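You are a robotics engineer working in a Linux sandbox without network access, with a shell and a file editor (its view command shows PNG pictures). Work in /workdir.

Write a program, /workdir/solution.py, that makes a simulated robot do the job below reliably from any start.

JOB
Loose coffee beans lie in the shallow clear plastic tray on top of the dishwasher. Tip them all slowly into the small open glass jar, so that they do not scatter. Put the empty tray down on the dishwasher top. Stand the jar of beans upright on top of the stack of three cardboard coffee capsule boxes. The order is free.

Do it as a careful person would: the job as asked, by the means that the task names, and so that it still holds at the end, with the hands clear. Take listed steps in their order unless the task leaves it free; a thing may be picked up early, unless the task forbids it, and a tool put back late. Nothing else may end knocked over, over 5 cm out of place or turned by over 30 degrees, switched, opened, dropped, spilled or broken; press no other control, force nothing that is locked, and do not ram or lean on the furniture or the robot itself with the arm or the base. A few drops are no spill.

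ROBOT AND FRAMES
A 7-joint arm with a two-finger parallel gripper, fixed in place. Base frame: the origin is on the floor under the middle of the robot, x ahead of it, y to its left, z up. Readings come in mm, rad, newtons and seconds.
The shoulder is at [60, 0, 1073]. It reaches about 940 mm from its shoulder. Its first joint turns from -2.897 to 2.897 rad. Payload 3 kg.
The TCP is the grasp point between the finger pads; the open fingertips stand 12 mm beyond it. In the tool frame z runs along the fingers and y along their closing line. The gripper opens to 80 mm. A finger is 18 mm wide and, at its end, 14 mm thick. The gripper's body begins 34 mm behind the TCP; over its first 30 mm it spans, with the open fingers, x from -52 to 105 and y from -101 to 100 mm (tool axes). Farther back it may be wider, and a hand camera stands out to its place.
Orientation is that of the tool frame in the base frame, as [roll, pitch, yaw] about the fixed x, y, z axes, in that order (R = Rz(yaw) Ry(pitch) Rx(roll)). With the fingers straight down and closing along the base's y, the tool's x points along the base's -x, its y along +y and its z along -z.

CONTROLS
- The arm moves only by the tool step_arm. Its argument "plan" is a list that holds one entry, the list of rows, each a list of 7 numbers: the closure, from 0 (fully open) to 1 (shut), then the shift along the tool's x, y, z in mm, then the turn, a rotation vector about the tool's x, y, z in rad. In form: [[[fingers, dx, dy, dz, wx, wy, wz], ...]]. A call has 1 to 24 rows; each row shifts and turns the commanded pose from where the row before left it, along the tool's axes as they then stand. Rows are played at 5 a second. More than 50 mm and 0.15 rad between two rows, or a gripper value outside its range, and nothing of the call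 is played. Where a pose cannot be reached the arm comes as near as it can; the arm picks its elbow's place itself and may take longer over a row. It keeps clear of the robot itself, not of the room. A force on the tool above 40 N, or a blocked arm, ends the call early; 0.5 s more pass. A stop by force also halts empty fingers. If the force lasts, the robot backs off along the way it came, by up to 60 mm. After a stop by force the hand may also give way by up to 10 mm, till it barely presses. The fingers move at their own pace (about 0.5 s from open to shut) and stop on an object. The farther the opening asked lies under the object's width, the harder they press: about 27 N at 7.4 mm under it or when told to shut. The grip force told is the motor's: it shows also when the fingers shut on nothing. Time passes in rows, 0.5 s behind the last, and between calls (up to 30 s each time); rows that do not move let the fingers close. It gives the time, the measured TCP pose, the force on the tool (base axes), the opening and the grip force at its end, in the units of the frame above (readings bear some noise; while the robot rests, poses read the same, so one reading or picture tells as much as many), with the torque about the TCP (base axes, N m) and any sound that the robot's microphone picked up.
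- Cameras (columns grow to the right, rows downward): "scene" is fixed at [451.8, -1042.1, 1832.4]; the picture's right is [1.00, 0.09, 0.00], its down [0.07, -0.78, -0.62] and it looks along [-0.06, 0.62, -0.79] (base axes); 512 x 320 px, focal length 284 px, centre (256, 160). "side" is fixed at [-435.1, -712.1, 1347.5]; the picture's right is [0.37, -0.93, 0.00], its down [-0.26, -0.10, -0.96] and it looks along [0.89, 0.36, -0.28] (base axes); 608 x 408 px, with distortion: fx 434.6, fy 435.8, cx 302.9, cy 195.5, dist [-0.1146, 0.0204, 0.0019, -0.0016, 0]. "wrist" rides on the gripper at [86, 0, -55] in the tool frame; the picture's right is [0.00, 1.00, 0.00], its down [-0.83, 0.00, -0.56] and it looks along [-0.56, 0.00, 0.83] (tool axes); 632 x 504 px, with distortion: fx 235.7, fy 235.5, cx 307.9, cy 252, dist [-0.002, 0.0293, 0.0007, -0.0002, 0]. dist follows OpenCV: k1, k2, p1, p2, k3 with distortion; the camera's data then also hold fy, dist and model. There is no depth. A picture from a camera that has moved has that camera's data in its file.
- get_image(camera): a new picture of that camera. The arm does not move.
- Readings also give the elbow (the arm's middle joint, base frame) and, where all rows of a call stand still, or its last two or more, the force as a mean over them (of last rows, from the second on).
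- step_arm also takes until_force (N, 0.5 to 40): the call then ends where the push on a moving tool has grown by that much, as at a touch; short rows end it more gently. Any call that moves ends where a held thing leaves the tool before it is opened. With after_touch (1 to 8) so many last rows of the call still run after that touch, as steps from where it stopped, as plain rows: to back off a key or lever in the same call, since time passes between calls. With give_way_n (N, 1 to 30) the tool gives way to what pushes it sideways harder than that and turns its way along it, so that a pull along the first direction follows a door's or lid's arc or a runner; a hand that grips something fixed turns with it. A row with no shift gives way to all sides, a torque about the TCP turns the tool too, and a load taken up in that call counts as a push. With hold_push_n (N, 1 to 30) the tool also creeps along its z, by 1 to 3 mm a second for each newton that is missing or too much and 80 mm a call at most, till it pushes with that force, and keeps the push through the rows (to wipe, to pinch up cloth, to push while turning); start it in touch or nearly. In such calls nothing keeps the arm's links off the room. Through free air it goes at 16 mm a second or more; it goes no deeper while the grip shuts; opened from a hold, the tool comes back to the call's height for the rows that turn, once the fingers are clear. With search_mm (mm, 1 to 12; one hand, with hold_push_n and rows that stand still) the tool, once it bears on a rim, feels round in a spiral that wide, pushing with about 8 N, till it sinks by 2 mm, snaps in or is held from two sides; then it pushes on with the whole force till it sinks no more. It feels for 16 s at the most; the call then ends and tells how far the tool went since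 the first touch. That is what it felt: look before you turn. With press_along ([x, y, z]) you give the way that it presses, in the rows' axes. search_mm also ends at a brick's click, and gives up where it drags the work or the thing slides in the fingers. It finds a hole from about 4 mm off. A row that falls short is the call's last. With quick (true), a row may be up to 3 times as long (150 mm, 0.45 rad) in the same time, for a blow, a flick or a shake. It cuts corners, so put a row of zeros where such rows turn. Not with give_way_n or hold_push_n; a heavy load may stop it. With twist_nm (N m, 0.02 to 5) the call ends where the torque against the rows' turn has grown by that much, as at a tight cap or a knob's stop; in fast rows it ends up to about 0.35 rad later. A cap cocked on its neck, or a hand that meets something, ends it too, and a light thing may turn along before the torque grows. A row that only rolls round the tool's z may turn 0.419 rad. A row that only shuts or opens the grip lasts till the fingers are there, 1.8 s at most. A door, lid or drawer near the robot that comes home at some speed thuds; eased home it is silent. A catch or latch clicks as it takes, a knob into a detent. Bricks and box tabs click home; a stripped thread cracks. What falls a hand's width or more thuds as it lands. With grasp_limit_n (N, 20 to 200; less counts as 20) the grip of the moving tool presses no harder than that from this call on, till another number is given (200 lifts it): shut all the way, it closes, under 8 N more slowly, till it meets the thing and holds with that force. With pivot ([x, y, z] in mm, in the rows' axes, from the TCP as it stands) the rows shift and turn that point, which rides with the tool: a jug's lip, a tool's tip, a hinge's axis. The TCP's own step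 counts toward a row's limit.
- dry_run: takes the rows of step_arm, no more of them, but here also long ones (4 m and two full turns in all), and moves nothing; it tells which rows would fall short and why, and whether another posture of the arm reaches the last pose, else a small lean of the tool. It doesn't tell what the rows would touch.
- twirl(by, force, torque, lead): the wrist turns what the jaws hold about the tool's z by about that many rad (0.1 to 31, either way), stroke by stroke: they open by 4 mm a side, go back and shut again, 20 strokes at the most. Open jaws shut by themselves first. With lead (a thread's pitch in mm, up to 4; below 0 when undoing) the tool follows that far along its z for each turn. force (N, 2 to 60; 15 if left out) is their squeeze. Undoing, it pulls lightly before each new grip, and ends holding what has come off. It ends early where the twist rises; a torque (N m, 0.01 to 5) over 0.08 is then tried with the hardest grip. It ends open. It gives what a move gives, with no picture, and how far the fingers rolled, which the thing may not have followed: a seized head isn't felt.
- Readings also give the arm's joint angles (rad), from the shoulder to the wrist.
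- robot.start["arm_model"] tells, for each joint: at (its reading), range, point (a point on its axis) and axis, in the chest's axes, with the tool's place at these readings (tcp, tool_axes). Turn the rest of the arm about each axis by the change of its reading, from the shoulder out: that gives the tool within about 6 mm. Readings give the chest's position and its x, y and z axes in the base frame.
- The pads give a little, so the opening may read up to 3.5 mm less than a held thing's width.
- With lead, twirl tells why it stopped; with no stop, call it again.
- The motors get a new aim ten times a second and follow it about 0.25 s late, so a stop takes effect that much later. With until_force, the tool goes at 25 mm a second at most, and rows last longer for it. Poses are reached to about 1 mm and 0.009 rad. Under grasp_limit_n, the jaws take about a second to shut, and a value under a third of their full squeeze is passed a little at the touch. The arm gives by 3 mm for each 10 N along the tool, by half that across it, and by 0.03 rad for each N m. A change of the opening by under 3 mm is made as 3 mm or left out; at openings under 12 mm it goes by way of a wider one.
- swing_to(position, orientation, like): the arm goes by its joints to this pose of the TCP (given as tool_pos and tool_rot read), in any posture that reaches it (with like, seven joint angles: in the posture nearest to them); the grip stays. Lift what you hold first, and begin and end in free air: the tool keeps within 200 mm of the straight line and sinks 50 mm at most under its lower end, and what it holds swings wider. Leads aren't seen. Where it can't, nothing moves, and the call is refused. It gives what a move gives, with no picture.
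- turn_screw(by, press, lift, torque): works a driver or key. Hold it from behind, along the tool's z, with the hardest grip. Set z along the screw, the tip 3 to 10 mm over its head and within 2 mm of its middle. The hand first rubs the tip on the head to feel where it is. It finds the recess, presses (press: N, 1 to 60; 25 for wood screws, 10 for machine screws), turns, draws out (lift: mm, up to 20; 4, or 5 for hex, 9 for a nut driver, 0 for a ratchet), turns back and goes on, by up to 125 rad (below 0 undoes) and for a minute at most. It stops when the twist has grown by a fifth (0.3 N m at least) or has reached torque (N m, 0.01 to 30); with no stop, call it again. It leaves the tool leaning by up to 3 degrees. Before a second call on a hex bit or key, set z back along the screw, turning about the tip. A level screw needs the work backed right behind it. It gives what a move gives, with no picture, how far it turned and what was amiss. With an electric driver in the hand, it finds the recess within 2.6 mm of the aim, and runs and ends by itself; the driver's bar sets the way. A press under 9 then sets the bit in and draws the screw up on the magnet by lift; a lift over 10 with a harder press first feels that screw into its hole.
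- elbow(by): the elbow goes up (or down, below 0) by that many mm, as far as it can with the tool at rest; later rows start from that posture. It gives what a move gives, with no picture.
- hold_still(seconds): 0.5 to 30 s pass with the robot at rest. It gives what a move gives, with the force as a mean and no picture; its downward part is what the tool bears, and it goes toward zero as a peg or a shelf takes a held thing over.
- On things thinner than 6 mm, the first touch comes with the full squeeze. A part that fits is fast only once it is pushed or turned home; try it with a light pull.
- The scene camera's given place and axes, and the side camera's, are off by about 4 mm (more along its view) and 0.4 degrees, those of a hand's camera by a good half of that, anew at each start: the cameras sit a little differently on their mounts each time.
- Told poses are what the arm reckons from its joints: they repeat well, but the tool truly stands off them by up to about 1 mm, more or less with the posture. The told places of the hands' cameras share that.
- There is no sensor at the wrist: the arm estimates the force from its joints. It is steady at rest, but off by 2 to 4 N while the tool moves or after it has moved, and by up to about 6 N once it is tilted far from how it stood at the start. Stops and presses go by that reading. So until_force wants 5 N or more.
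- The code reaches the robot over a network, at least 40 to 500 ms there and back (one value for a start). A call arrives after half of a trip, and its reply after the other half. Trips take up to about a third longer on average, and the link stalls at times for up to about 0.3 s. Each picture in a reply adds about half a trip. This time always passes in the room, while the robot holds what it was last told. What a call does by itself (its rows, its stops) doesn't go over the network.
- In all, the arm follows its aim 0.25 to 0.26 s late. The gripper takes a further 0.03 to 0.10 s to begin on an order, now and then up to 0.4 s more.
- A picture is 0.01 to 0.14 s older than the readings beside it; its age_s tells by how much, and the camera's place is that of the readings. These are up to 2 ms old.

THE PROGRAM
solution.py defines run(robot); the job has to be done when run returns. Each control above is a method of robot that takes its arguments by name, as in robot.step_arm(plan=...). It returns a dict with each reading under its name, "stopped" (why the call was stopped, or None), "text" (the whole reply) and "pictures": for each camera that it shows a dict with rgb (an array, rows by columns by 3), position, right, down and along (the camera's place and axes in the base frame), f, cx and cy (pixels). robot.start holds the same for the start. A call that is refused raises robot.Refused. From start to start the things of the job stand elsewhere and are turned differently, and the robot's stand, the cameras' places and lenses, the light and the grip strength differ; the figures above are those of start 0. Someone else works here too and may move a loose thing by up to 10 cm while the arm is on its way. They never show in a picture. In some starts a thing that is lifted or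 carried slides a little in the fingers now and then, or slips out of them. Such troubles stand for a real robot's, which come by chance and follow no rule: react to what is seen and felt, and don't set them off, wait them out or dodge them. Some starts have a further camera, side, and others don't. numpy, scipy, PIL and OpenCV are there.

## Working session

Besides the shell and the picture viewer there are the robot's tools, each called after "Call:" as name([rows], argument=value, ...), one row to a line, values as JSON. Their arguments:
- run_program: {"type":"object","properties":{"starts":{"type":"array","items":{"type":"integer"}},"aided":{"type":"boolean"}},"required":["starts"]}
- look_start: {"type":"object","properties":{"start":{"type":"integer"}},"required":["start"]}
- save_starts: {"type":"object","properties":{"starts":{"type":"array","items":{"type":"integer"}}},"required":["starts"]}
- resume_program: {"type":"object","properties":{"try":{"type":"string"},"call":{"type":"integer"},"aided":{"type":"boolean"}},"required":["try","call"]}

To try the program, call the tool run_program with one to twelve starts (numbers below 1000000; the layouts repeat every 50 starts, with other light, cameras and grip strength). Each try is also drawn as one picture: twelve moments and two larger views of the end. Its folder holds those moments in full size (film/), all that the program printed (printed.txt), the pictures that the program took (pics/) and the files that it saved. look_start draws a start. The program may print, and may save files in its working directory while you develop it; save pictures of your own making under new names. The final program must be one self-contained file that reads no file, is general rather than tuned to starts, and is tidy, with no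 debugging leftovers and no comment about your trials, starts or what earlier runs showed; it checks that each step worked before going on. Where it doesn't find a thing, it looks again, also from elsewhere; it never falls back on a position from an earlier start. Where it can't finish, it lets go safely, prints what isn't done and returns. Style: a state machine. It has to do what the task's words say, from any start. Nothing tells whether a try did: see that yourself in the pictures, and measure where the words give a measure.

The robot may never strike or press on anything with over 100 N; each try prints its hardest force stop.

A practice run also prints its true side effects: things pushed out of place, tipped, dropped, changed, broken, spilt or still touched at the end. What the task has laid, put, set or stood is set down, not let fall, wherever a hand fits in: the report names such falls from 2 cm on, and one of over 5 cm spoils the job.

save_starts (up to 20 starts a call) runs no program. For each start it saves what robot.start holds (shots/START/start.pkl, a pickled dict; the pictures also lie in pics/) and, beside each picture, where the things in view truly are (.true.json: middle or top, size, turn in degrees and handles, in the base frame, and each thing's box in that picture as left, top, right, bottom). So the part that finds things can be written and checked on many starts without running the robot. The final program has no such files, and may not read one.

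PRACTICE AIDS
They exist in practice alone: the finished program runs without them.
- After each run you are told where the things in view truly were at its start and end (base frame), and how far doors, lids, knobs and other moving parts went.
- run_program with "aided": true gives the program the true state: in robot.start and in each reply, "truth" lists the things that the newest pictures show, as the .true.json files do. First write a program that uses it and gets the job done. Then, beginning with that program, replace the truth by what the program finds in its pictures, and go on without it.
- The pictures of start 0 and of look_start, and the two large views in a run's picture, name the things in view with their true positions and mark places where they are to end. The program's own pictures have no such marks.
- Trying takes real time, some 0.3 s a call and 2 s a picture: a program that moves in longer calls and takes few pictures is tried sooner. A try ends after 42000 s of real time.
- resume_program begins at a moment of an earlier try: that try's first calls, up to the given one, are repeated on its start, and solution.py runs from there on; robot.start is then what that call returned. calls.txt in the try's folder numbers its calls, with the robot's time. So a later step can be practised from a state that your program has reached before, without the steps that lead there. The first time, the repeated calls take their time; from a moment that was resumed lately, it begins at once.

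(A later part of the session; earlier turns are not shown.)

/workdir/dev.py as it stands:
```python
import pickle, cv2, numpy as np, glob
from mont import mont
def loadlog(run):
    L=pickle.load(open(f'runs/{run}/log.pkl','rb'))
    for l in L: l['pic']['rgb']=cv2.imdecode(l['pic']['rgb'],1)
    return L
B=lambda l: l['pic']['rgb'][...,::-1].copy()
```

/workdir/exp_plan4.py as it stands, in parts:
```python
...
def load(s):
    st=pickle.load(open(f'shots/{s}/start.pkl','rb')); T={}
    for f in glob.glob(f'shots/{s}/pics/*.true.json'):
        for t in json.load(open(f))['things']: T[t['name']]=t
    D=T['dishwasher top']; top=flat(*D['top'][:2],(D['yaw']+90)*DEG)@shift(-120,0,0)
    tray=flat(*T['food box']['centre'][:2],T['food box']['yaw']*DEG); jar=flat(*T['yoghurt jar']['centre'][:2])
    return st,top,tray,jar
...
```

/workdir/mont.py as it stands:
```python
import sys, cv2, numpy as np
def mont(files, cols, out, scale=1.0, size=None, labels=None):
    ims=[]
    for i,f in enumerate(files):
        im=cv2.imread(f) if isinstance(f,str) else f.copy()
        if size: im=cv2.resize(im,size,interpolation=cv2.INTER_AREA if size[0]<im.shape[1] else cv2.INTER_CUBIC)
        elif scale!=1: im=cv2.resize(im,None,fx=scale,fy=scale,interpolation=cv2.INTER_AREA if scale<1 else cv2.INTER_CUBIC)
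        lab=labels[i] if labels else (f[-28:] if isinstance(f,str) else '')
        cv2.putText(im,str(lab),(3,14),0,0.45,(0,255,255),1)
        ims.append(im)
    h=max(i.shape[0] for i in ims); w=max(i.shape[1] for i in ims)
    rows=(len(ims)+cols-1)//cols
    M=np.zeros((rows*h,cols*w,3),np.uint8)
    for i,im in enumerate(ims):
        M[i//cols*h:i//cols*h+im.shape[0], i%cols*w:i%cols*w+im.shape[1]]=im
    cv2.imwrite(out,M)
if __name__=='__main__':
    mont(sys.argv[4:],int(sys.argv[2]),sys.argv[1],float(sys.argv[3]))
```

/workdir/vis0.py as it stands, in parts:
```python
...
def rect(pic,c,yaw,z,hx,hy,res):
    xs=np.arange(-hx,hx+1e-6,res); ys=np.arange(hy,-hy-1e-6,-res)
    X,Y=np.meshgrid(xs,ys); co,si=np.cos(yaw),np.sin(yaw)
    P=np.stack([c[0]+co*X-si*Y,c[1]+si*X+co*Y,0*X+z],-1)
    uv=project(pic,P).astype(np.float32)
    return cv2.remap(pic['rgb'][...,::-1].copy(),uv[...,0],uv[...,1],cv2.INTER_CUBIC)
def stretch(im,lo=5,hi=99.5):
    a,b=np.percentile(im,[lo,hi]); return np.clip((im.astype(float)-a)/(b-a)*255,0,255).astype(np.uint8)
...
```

```bash
cd /workdir && python3 -c "
from dev import *
from vis0 import *
ims=[];lab=[]
for r in ['010_start0','010_start2','010_start3','010_start13','010_start17','010_start25','010_start32','010_start40']:
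    L=loadlog(r)
    print(r,[ (l['name'],l['cam']) for l in L][:12])
    for l in L:
        if l['name']=='survey2': ims.append(B(l)); lab.append(r)
mont(ims,3,'v/a.png',1.0,labels=lab)
"
```

```text
010_start0 [('start', 'scene'), ('start', 'wrist'), ('start', 'side'), ('survey', 'wrist'), ('survey', 'scene'), ('survey', 'side'), ('survey2', 'wrist'), ('hoverjar', 'wrist'), ('hoverjar', 'wrist'), ('downjar', 'wrist'), ('lift', 'wrist')]
010_start2 [('start', 'scene'), ('start', 'wrist'), ('start', 'side'), ('survey', 'wrist'), ('survey', 'scene'), ('survey', 'side'), ('survey2', 'wrist'), ('hoverjar', 'wrist'), ('downjar', 'wrist'), ('lift', 'wrist')]
010_start3 [('start', 'scene'), ('start', 'wrist'), ('start', 'side'), ('survey', 'wrist'), ('survey', 'scene'), ('survey', 'side'), ('survey2', 'wrist'), ('hoverjar', 'wrist'), ('downjar', 'wrist'), ('lift', 'wrist')]
010_start13 [('start', 'scene'), ('start', 'wrist'), ('start', 'side'), ('survey', 'wrist'), ('survey', 'scene'), ('survey', 'side'), ('survey2', 'wrist'), ('hoverjar', 'wrist'), ('downjar', 'wrist'), ('lift', 'wrist')]
010_start17 [('start', 'scene'), ('start', 'wrist'), ('start', 'side'), ('survey', 'wrist'), ('survey', 'scene'), ('survey', 'side'), ('survey2', 'wrist'), ('hoverjar', 'wrist'), ('hoverjar', 'wrist'), ('hoverjar', 'wrist'), ('downjar', 'wrist'), ('lift', 'wrist')]
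010_start25 [('start', 'scene'), ('start', 'wrist'), ('start', 'side'), ('survey', 'wrist'), ('survey', 'scene'), ('survey', 'side'), ('survey2', 'wrist'), ('hoverjar', 'wrist'), ('downjar', 'wrist'), ('lift', 'wrist')]
010_start32 [('start', 'scene'), ('start', 'wrist'), ('start', 'side'), ('survey', 'wrist'), ('survey', 'scene'), ('survey', 'side'), ('survey2', 'wrist'), ('hoverjar', 'wrist'), ('downjar', 'wrist'), ('lift', 'wrist')]
010_start40 [('start', 'scene'), ('start', 'wrist'), ('start', 'side'), ('survey', 'wrist'), ('survey', 'scene'), ('survey', 'side'), ('survey2', 'wrist'), ('hoverjar', 'wrist'), ('downjar', 'wrist'), ('lift', 'wrist')]
```

View /workdir/v/a.png

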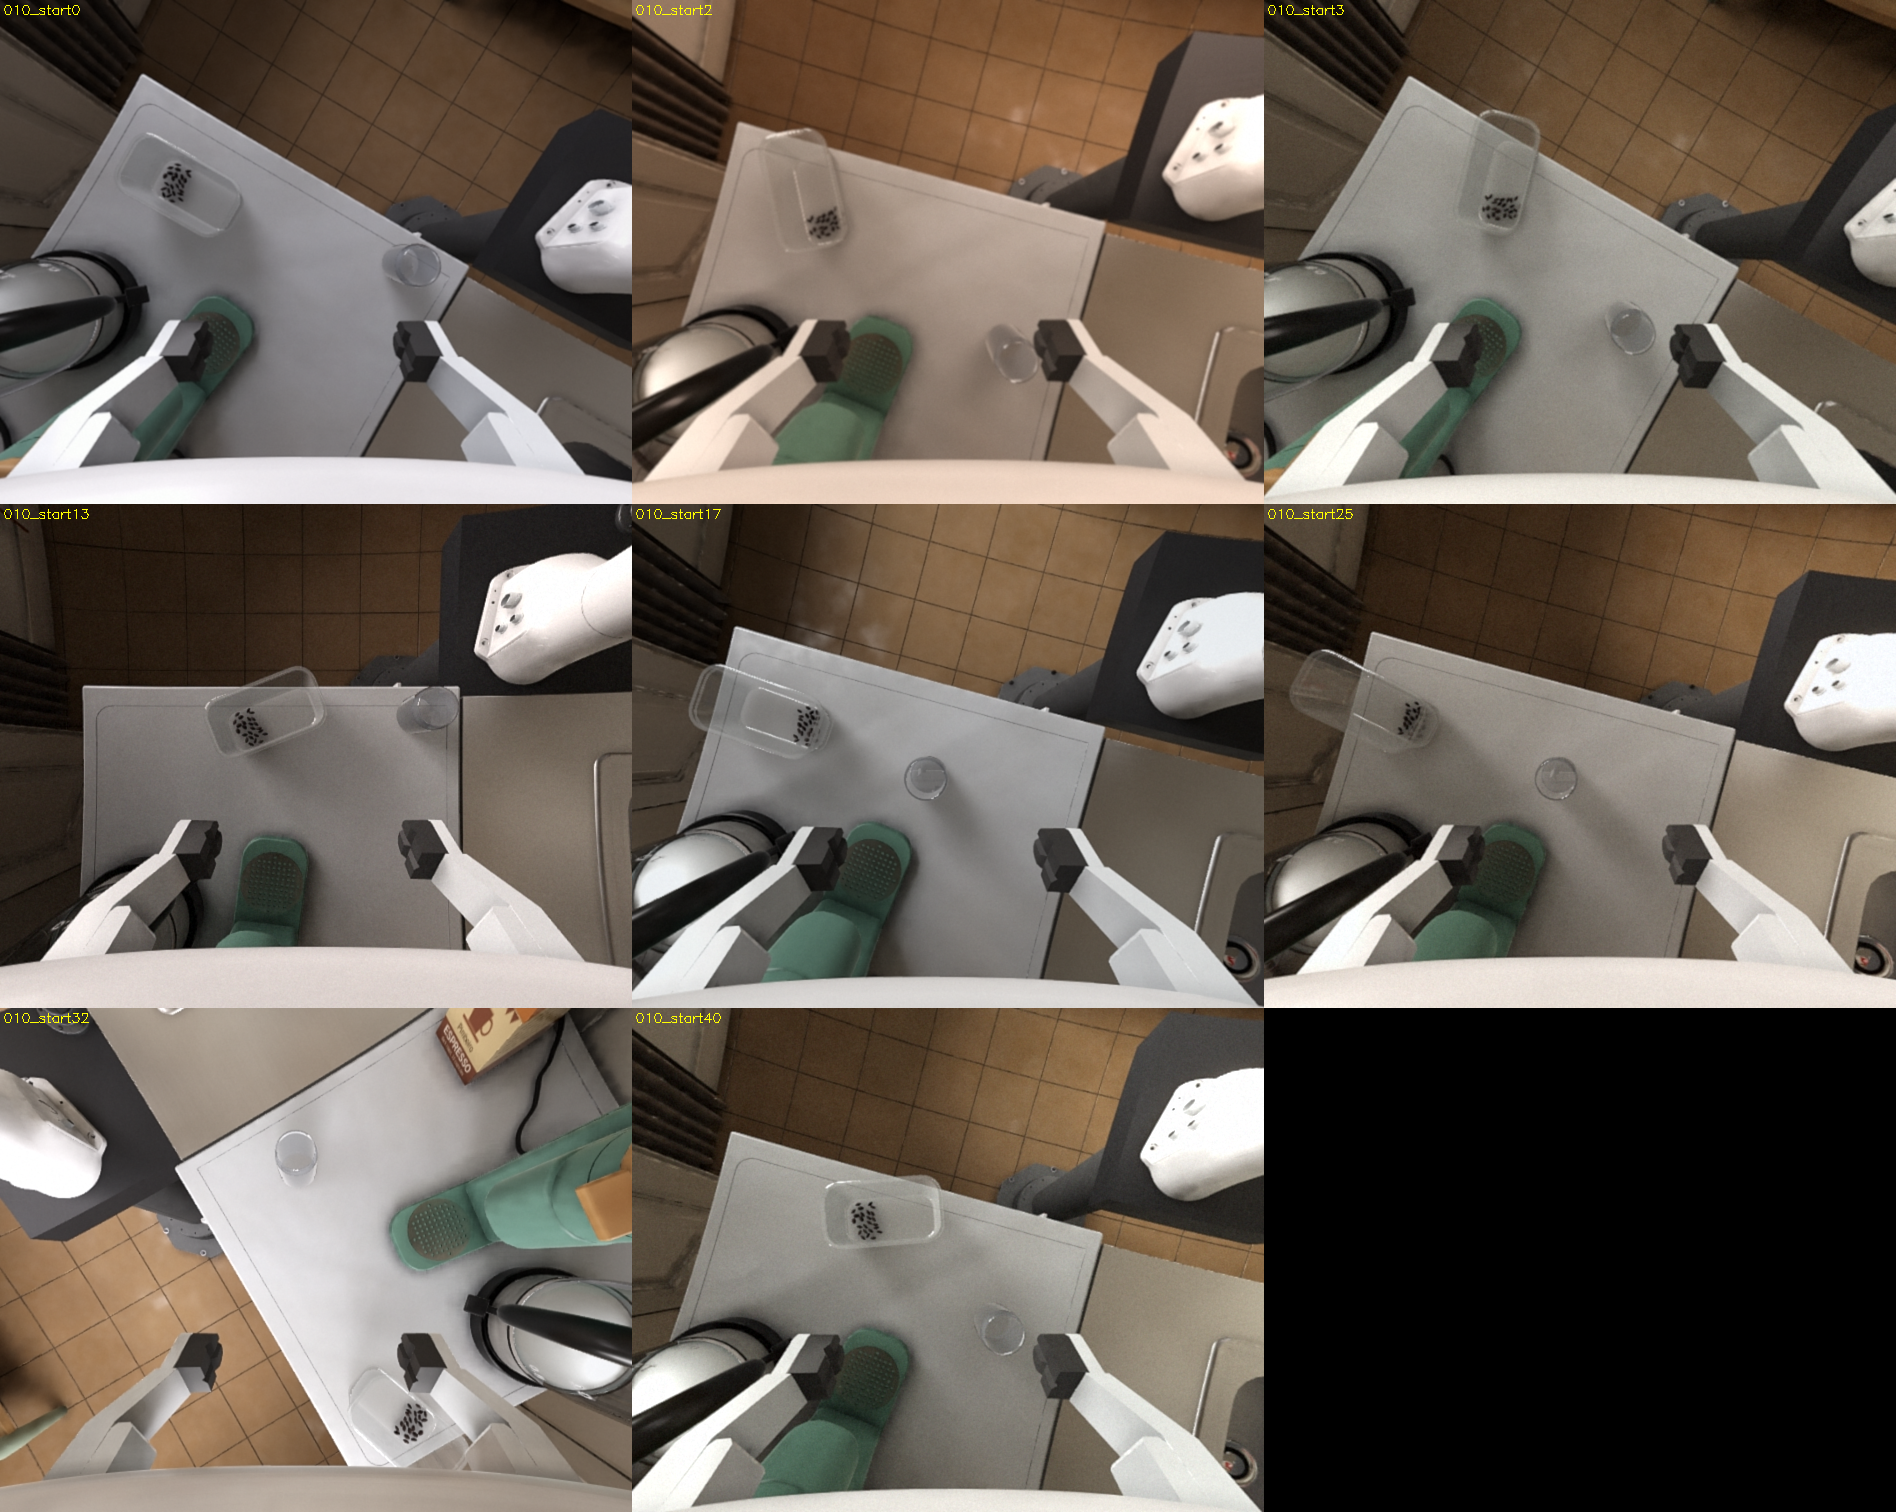

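```bash
cd /workdir && python3 -c "
from dev import *
from vis0 import *
from scipy.spatial.transform import Rotation as R
ims=[];lab=[]
rows=[[],[],[],[]]
for r in ['010_start0','010_start2','010_start3','010_start13','010_start17','010_start25','010_start32','010_start40']:
    L=loadlog(r)
    for k,n in enumerate(('survey2','hoverjar','downjar','lift')):
        l=[l for l in L if l['name']==n][-1]
        c=l['truth']['yoghurt jar']['centre']
        rows[k].append(stretch(rect(l['pic'],c,0,c[2]+35,55,55,0.5),1,99.8))
    p=l['pic']; Rt=R.from_euler('xyz',l['reply']['tool_rot']).as_matrix()
    print(r,((np.array(p['position'])-l['reply']['tool_pos'])@Rt).round(1),(np.array(p['along'])@Rt).round(3),(np.array(p['right'])@Rt).round(3),round(p['f']),p['cx'],p['cy'],p['rgb'].shape,p.get('dist'))
mont(sum(rows,[]),8,'v/a.png',1.0)
"
```

```text
010_start0 [ 85.9   0.2 -54.6] [-0.563  0.003  0.826] [-0.001  1.    -0.004] 236 307.9 252.0 (504, 632, 3) [-0.002   0.0293  0.0007 -0.0002  0.    ]
010_start2 [ 86.5   0.1 -54.7] [-0.564 -0.001  0.826] [0.    1.    0.002] 236 307.9 252.0 (504, 632, 3) [-0.002   0.0293  0.0007 -0.0002  0.    ]
010_start3 [ 86.    0.2 -55. ] [-0.562 -0.001  0.827] [0.001 1.    0.002] 236 307.9 252.0 (504, 632, 3) [-0.002   0.0293  0.0007 -0.0002  0.    ]
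010_start13 [ 85.9   0.3 -55.2] [-0.562 -0.001  0.828] [0.    1.    0.002] 236 307.9 252.0 (504, 632, 3) [-0.002   0.0293  0.0007 -0.0002  0.    ]
010_start17 [ 86.1   0.4 -54.8] [-0.562 -0.     0.827] [0.001 1.    0.001] 236 307.9 252.0 (504, 632, 3) [-0.002   0.0293  0.0007 -0.0002  0.    ]
010_start25 [ 85.9   0.7 -54.9] [-0.563 -0.     0.826] [-0.  1.  0.] 236 307.9 252.0 (504, 632, 3) [-0.002   0.0293  0.0007 -0.0002  0.    ]
010_start32 [ 86.    0.4 -54.9] [-0.561 -0.001  0.828] [-0.001  1.     0.001] 236 307.9 252.0 (504, 632, 3) [-0.002   0.0293  0.0007 -0.0002  0.    ]
010_start40 [ 86.1   0.4 -54.8] [-0.562 -0.     0.827] [-0.001  1.    -0.001] 236 307.9 252.0 (504, 632, 3) [-0.002   0.0293  0.0007 -0.0002  0.    ]
```

View /workdir/v/a.png

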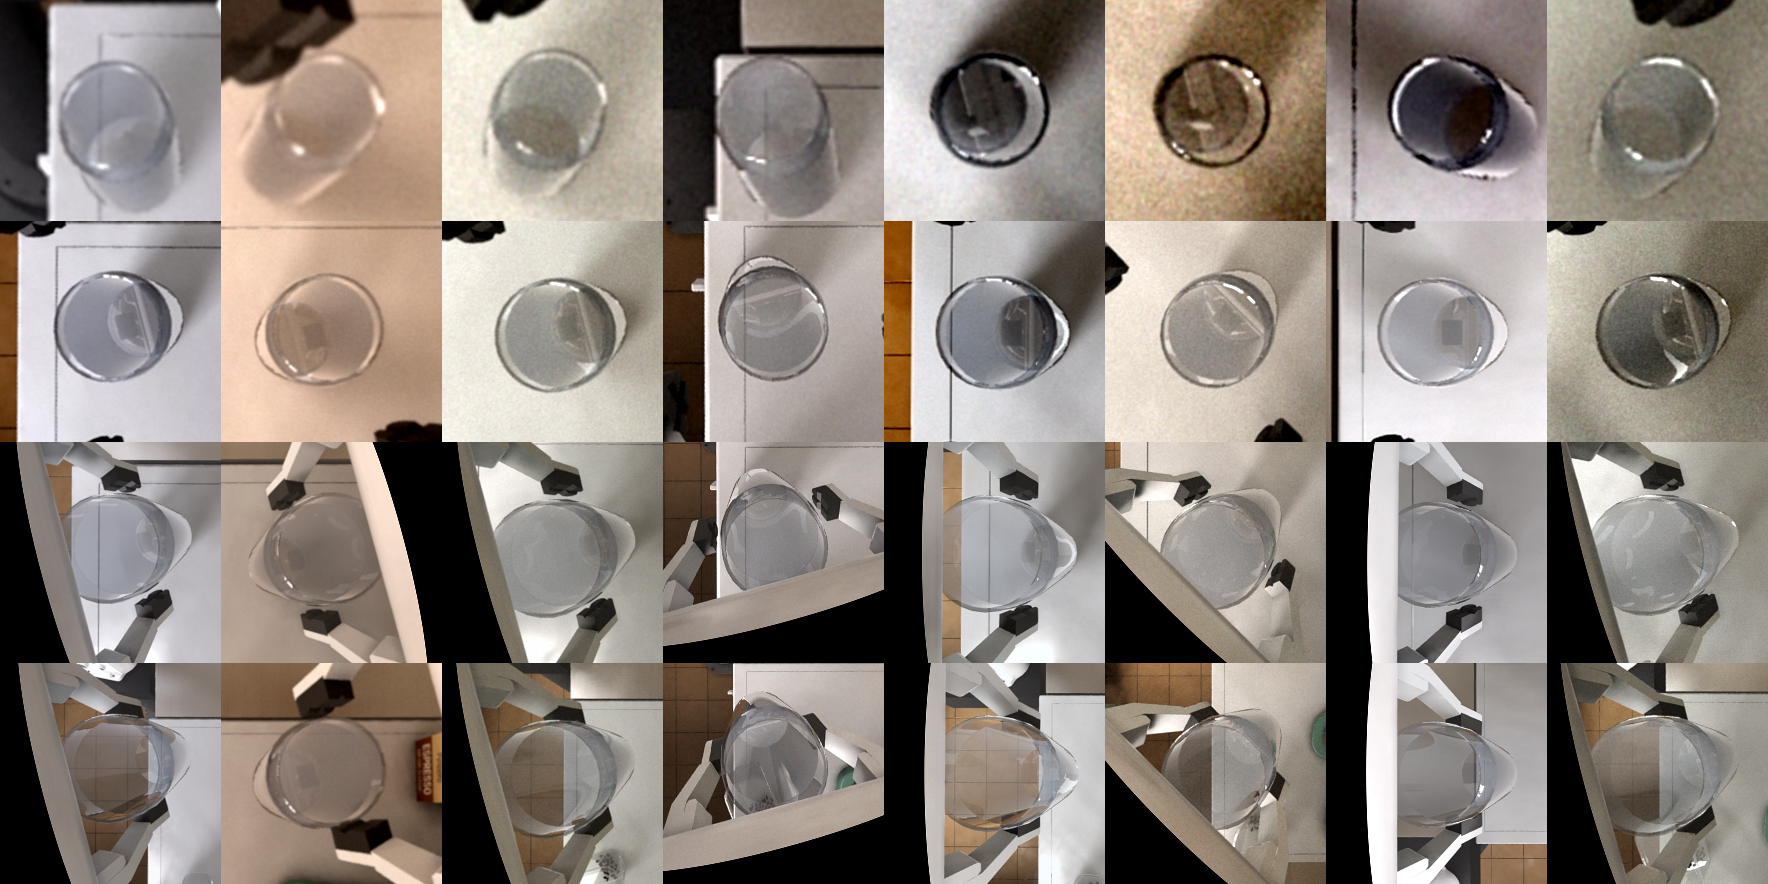

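```bash
cd /workdir && python3 -c "
import pickle,cv2,numpy as np
from mont import mont
ims=[];lab=[]
for s in (0,2,6,12,20,26,32,44):
    st=pickle.load(open(f'shots/{s}/start.pkl','rb'))
    im=st['pictures']['wrist']['rgb'][300:504,330:632,::-1].copy()
    ims.append(im);lab.append(s)
mont(ims,3,'v/a.png',2.1,labels=lab)
"
```

```text
(no output)
```

View /workdir/v/a.png

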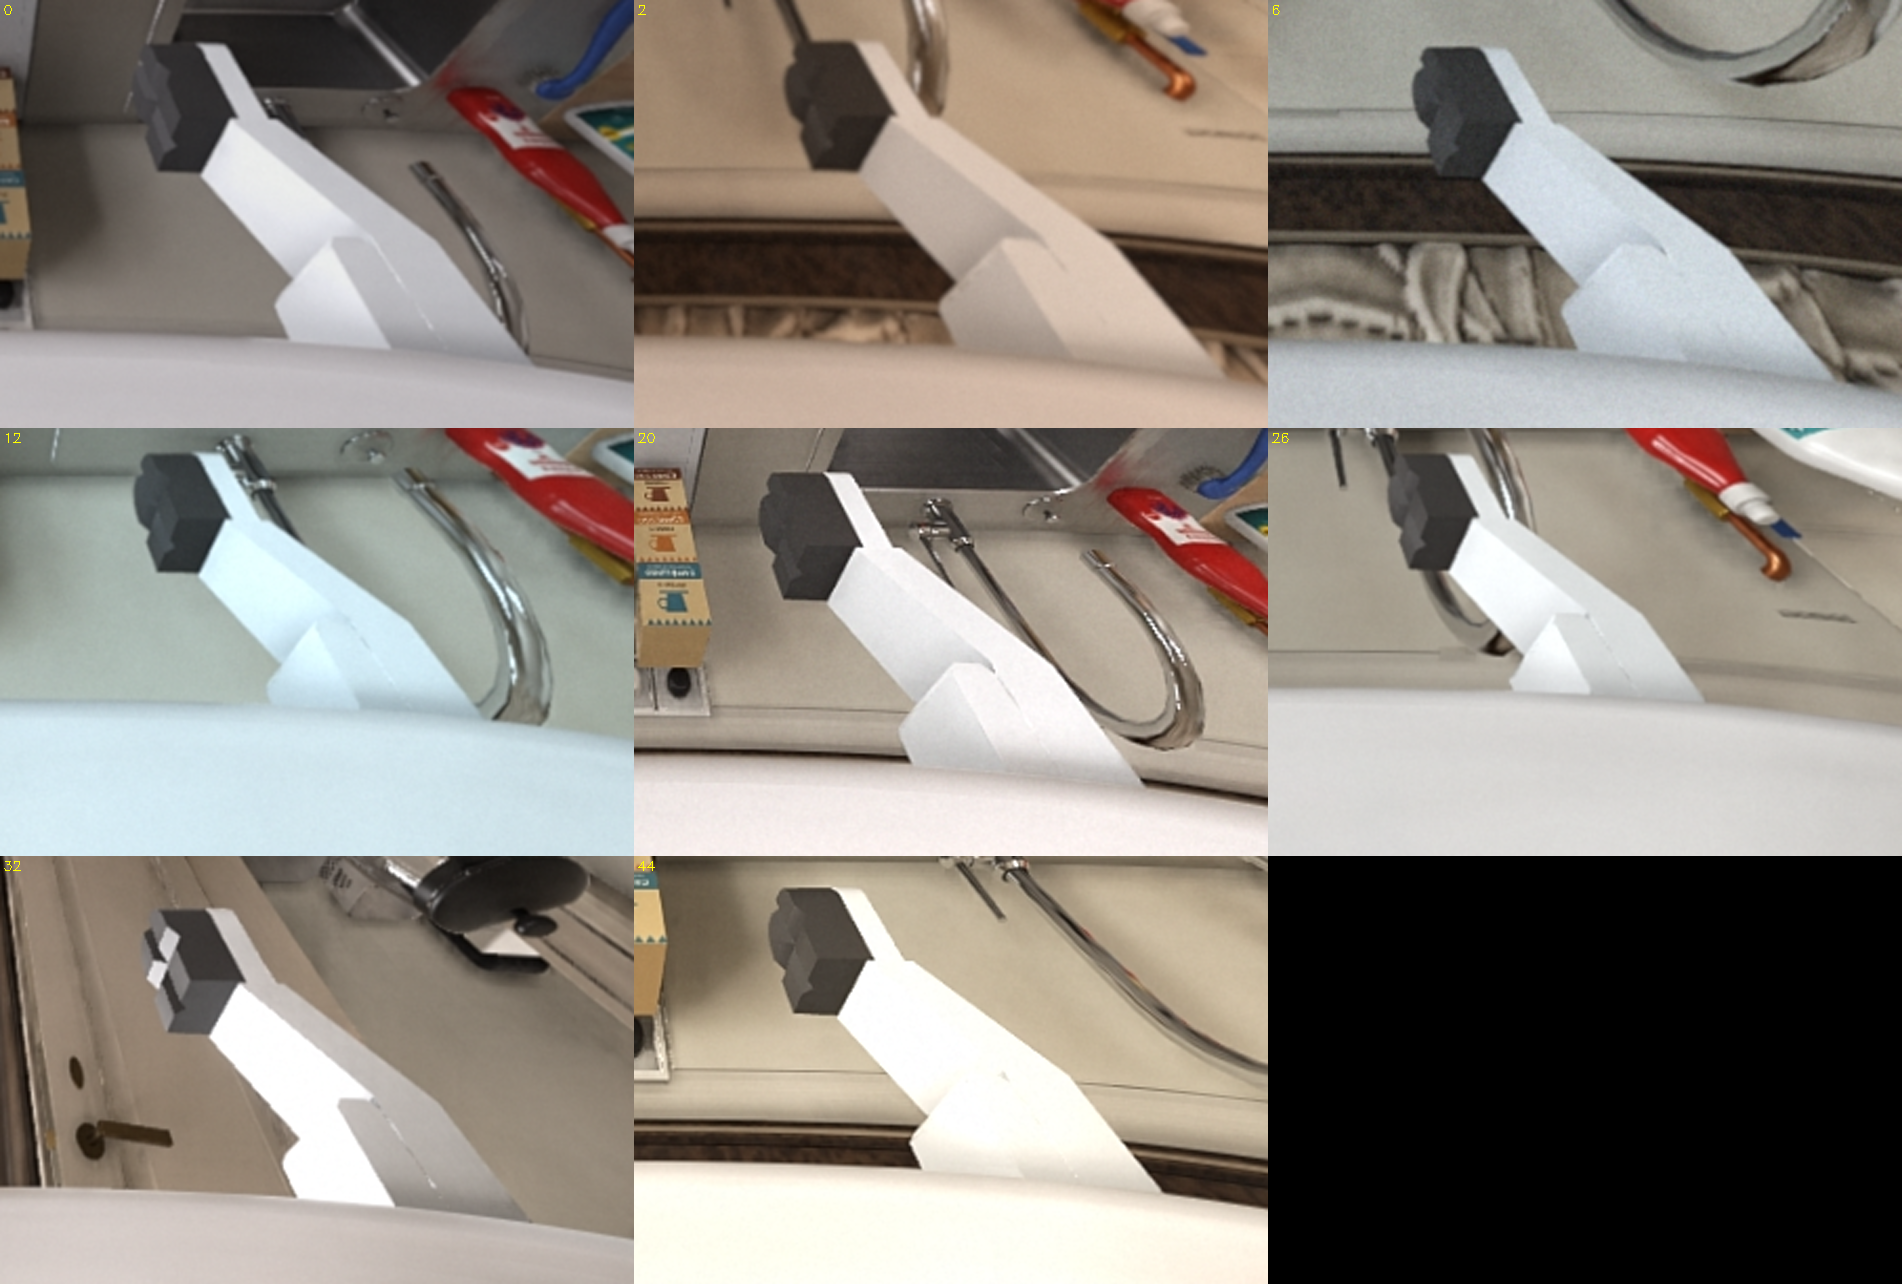

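```bash
cd /workdir
cat > exp_pad.py <<'E'
import pickle,cv2,numpy as np,glob
from scipy import ndimage
from dev import *
def corner(im,side,x0,y0,R=22):
    g=cv2.GaussianBlur(np.log(im.astype(np.float32).mean(2)+8),(0,0),0.7)
    A=np.array([-17*side,-36.]);Bv=np.array([-14*side,26.])
    pts=[];nr=[]
    for e in (A,Bv):
        n=np.array([e[1],-e[0]]);n/=np.linalg.norm(n); n*=np.sign(n[0]*side)
        for t in np.linspace(.1,.9,12): pts.append(e*t);nr.append(n)
    pts=np.array(pts);nr=np.array(nr)
    X,Y=np.meshgrid(np.arange(-R,R,.25)+x0,np.arange(-R,R,.25)+y0)
    S=0
    for p,n in zip(pts,nr):
        f=lambda s: cv2.remap(g,(X+p[0]+s*n[0]).astype('f4'),(Y+p[1]+s*n[1]).astype('f4'),1)
        S=S+np.clip(f(1.2)-f(-1.2),-1,1.5)
    k=np.unravel_index(S.argmax(),S.shape); return X[k],Y[k],S[k]/24
out=[]
for d in glob.glob('shots/*/start.pkl'):
    st=pickle.load(open(d,'rb')); im=st['pictures']['wrist']['rgb']
    out.append([*corner(im,1,440,355),*corner(im,-1,176,355)])
out=np.array(out); print(out.mean(0).round(2),out.std(0).round(2),out.min(0),out.max(0),len(out))
print(np.std(out[:,1]-out[:,4]))
E
python3 exp_pad.py; python3 -c "
from dev import *
L=loadlog('007_start0')
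ims=[];lab=[]
for n in ('survey','hovertray','lifttray','liftjar'):
    l=[l for l in L if l['name']==n and l['cam']=='wrist'][0]
    ims.append(B(l)[290:430,290:480]);lab.append(l['reply']['finger_gap'])
mont(ims,2,'v/a.png',5,labels=lab)
"
```

```text
[445.35 352.85   0.97 168.39 352.98   0.88] [6.04 5.28 0.1  5.64 5.32 0.09] [428.75       340.75         0.74932671 157.75       341.25
   0.57527256] [458.5        362.75         1.20597887 184.5        362.75
   1.04637539] 60
0.7977833874764085
```

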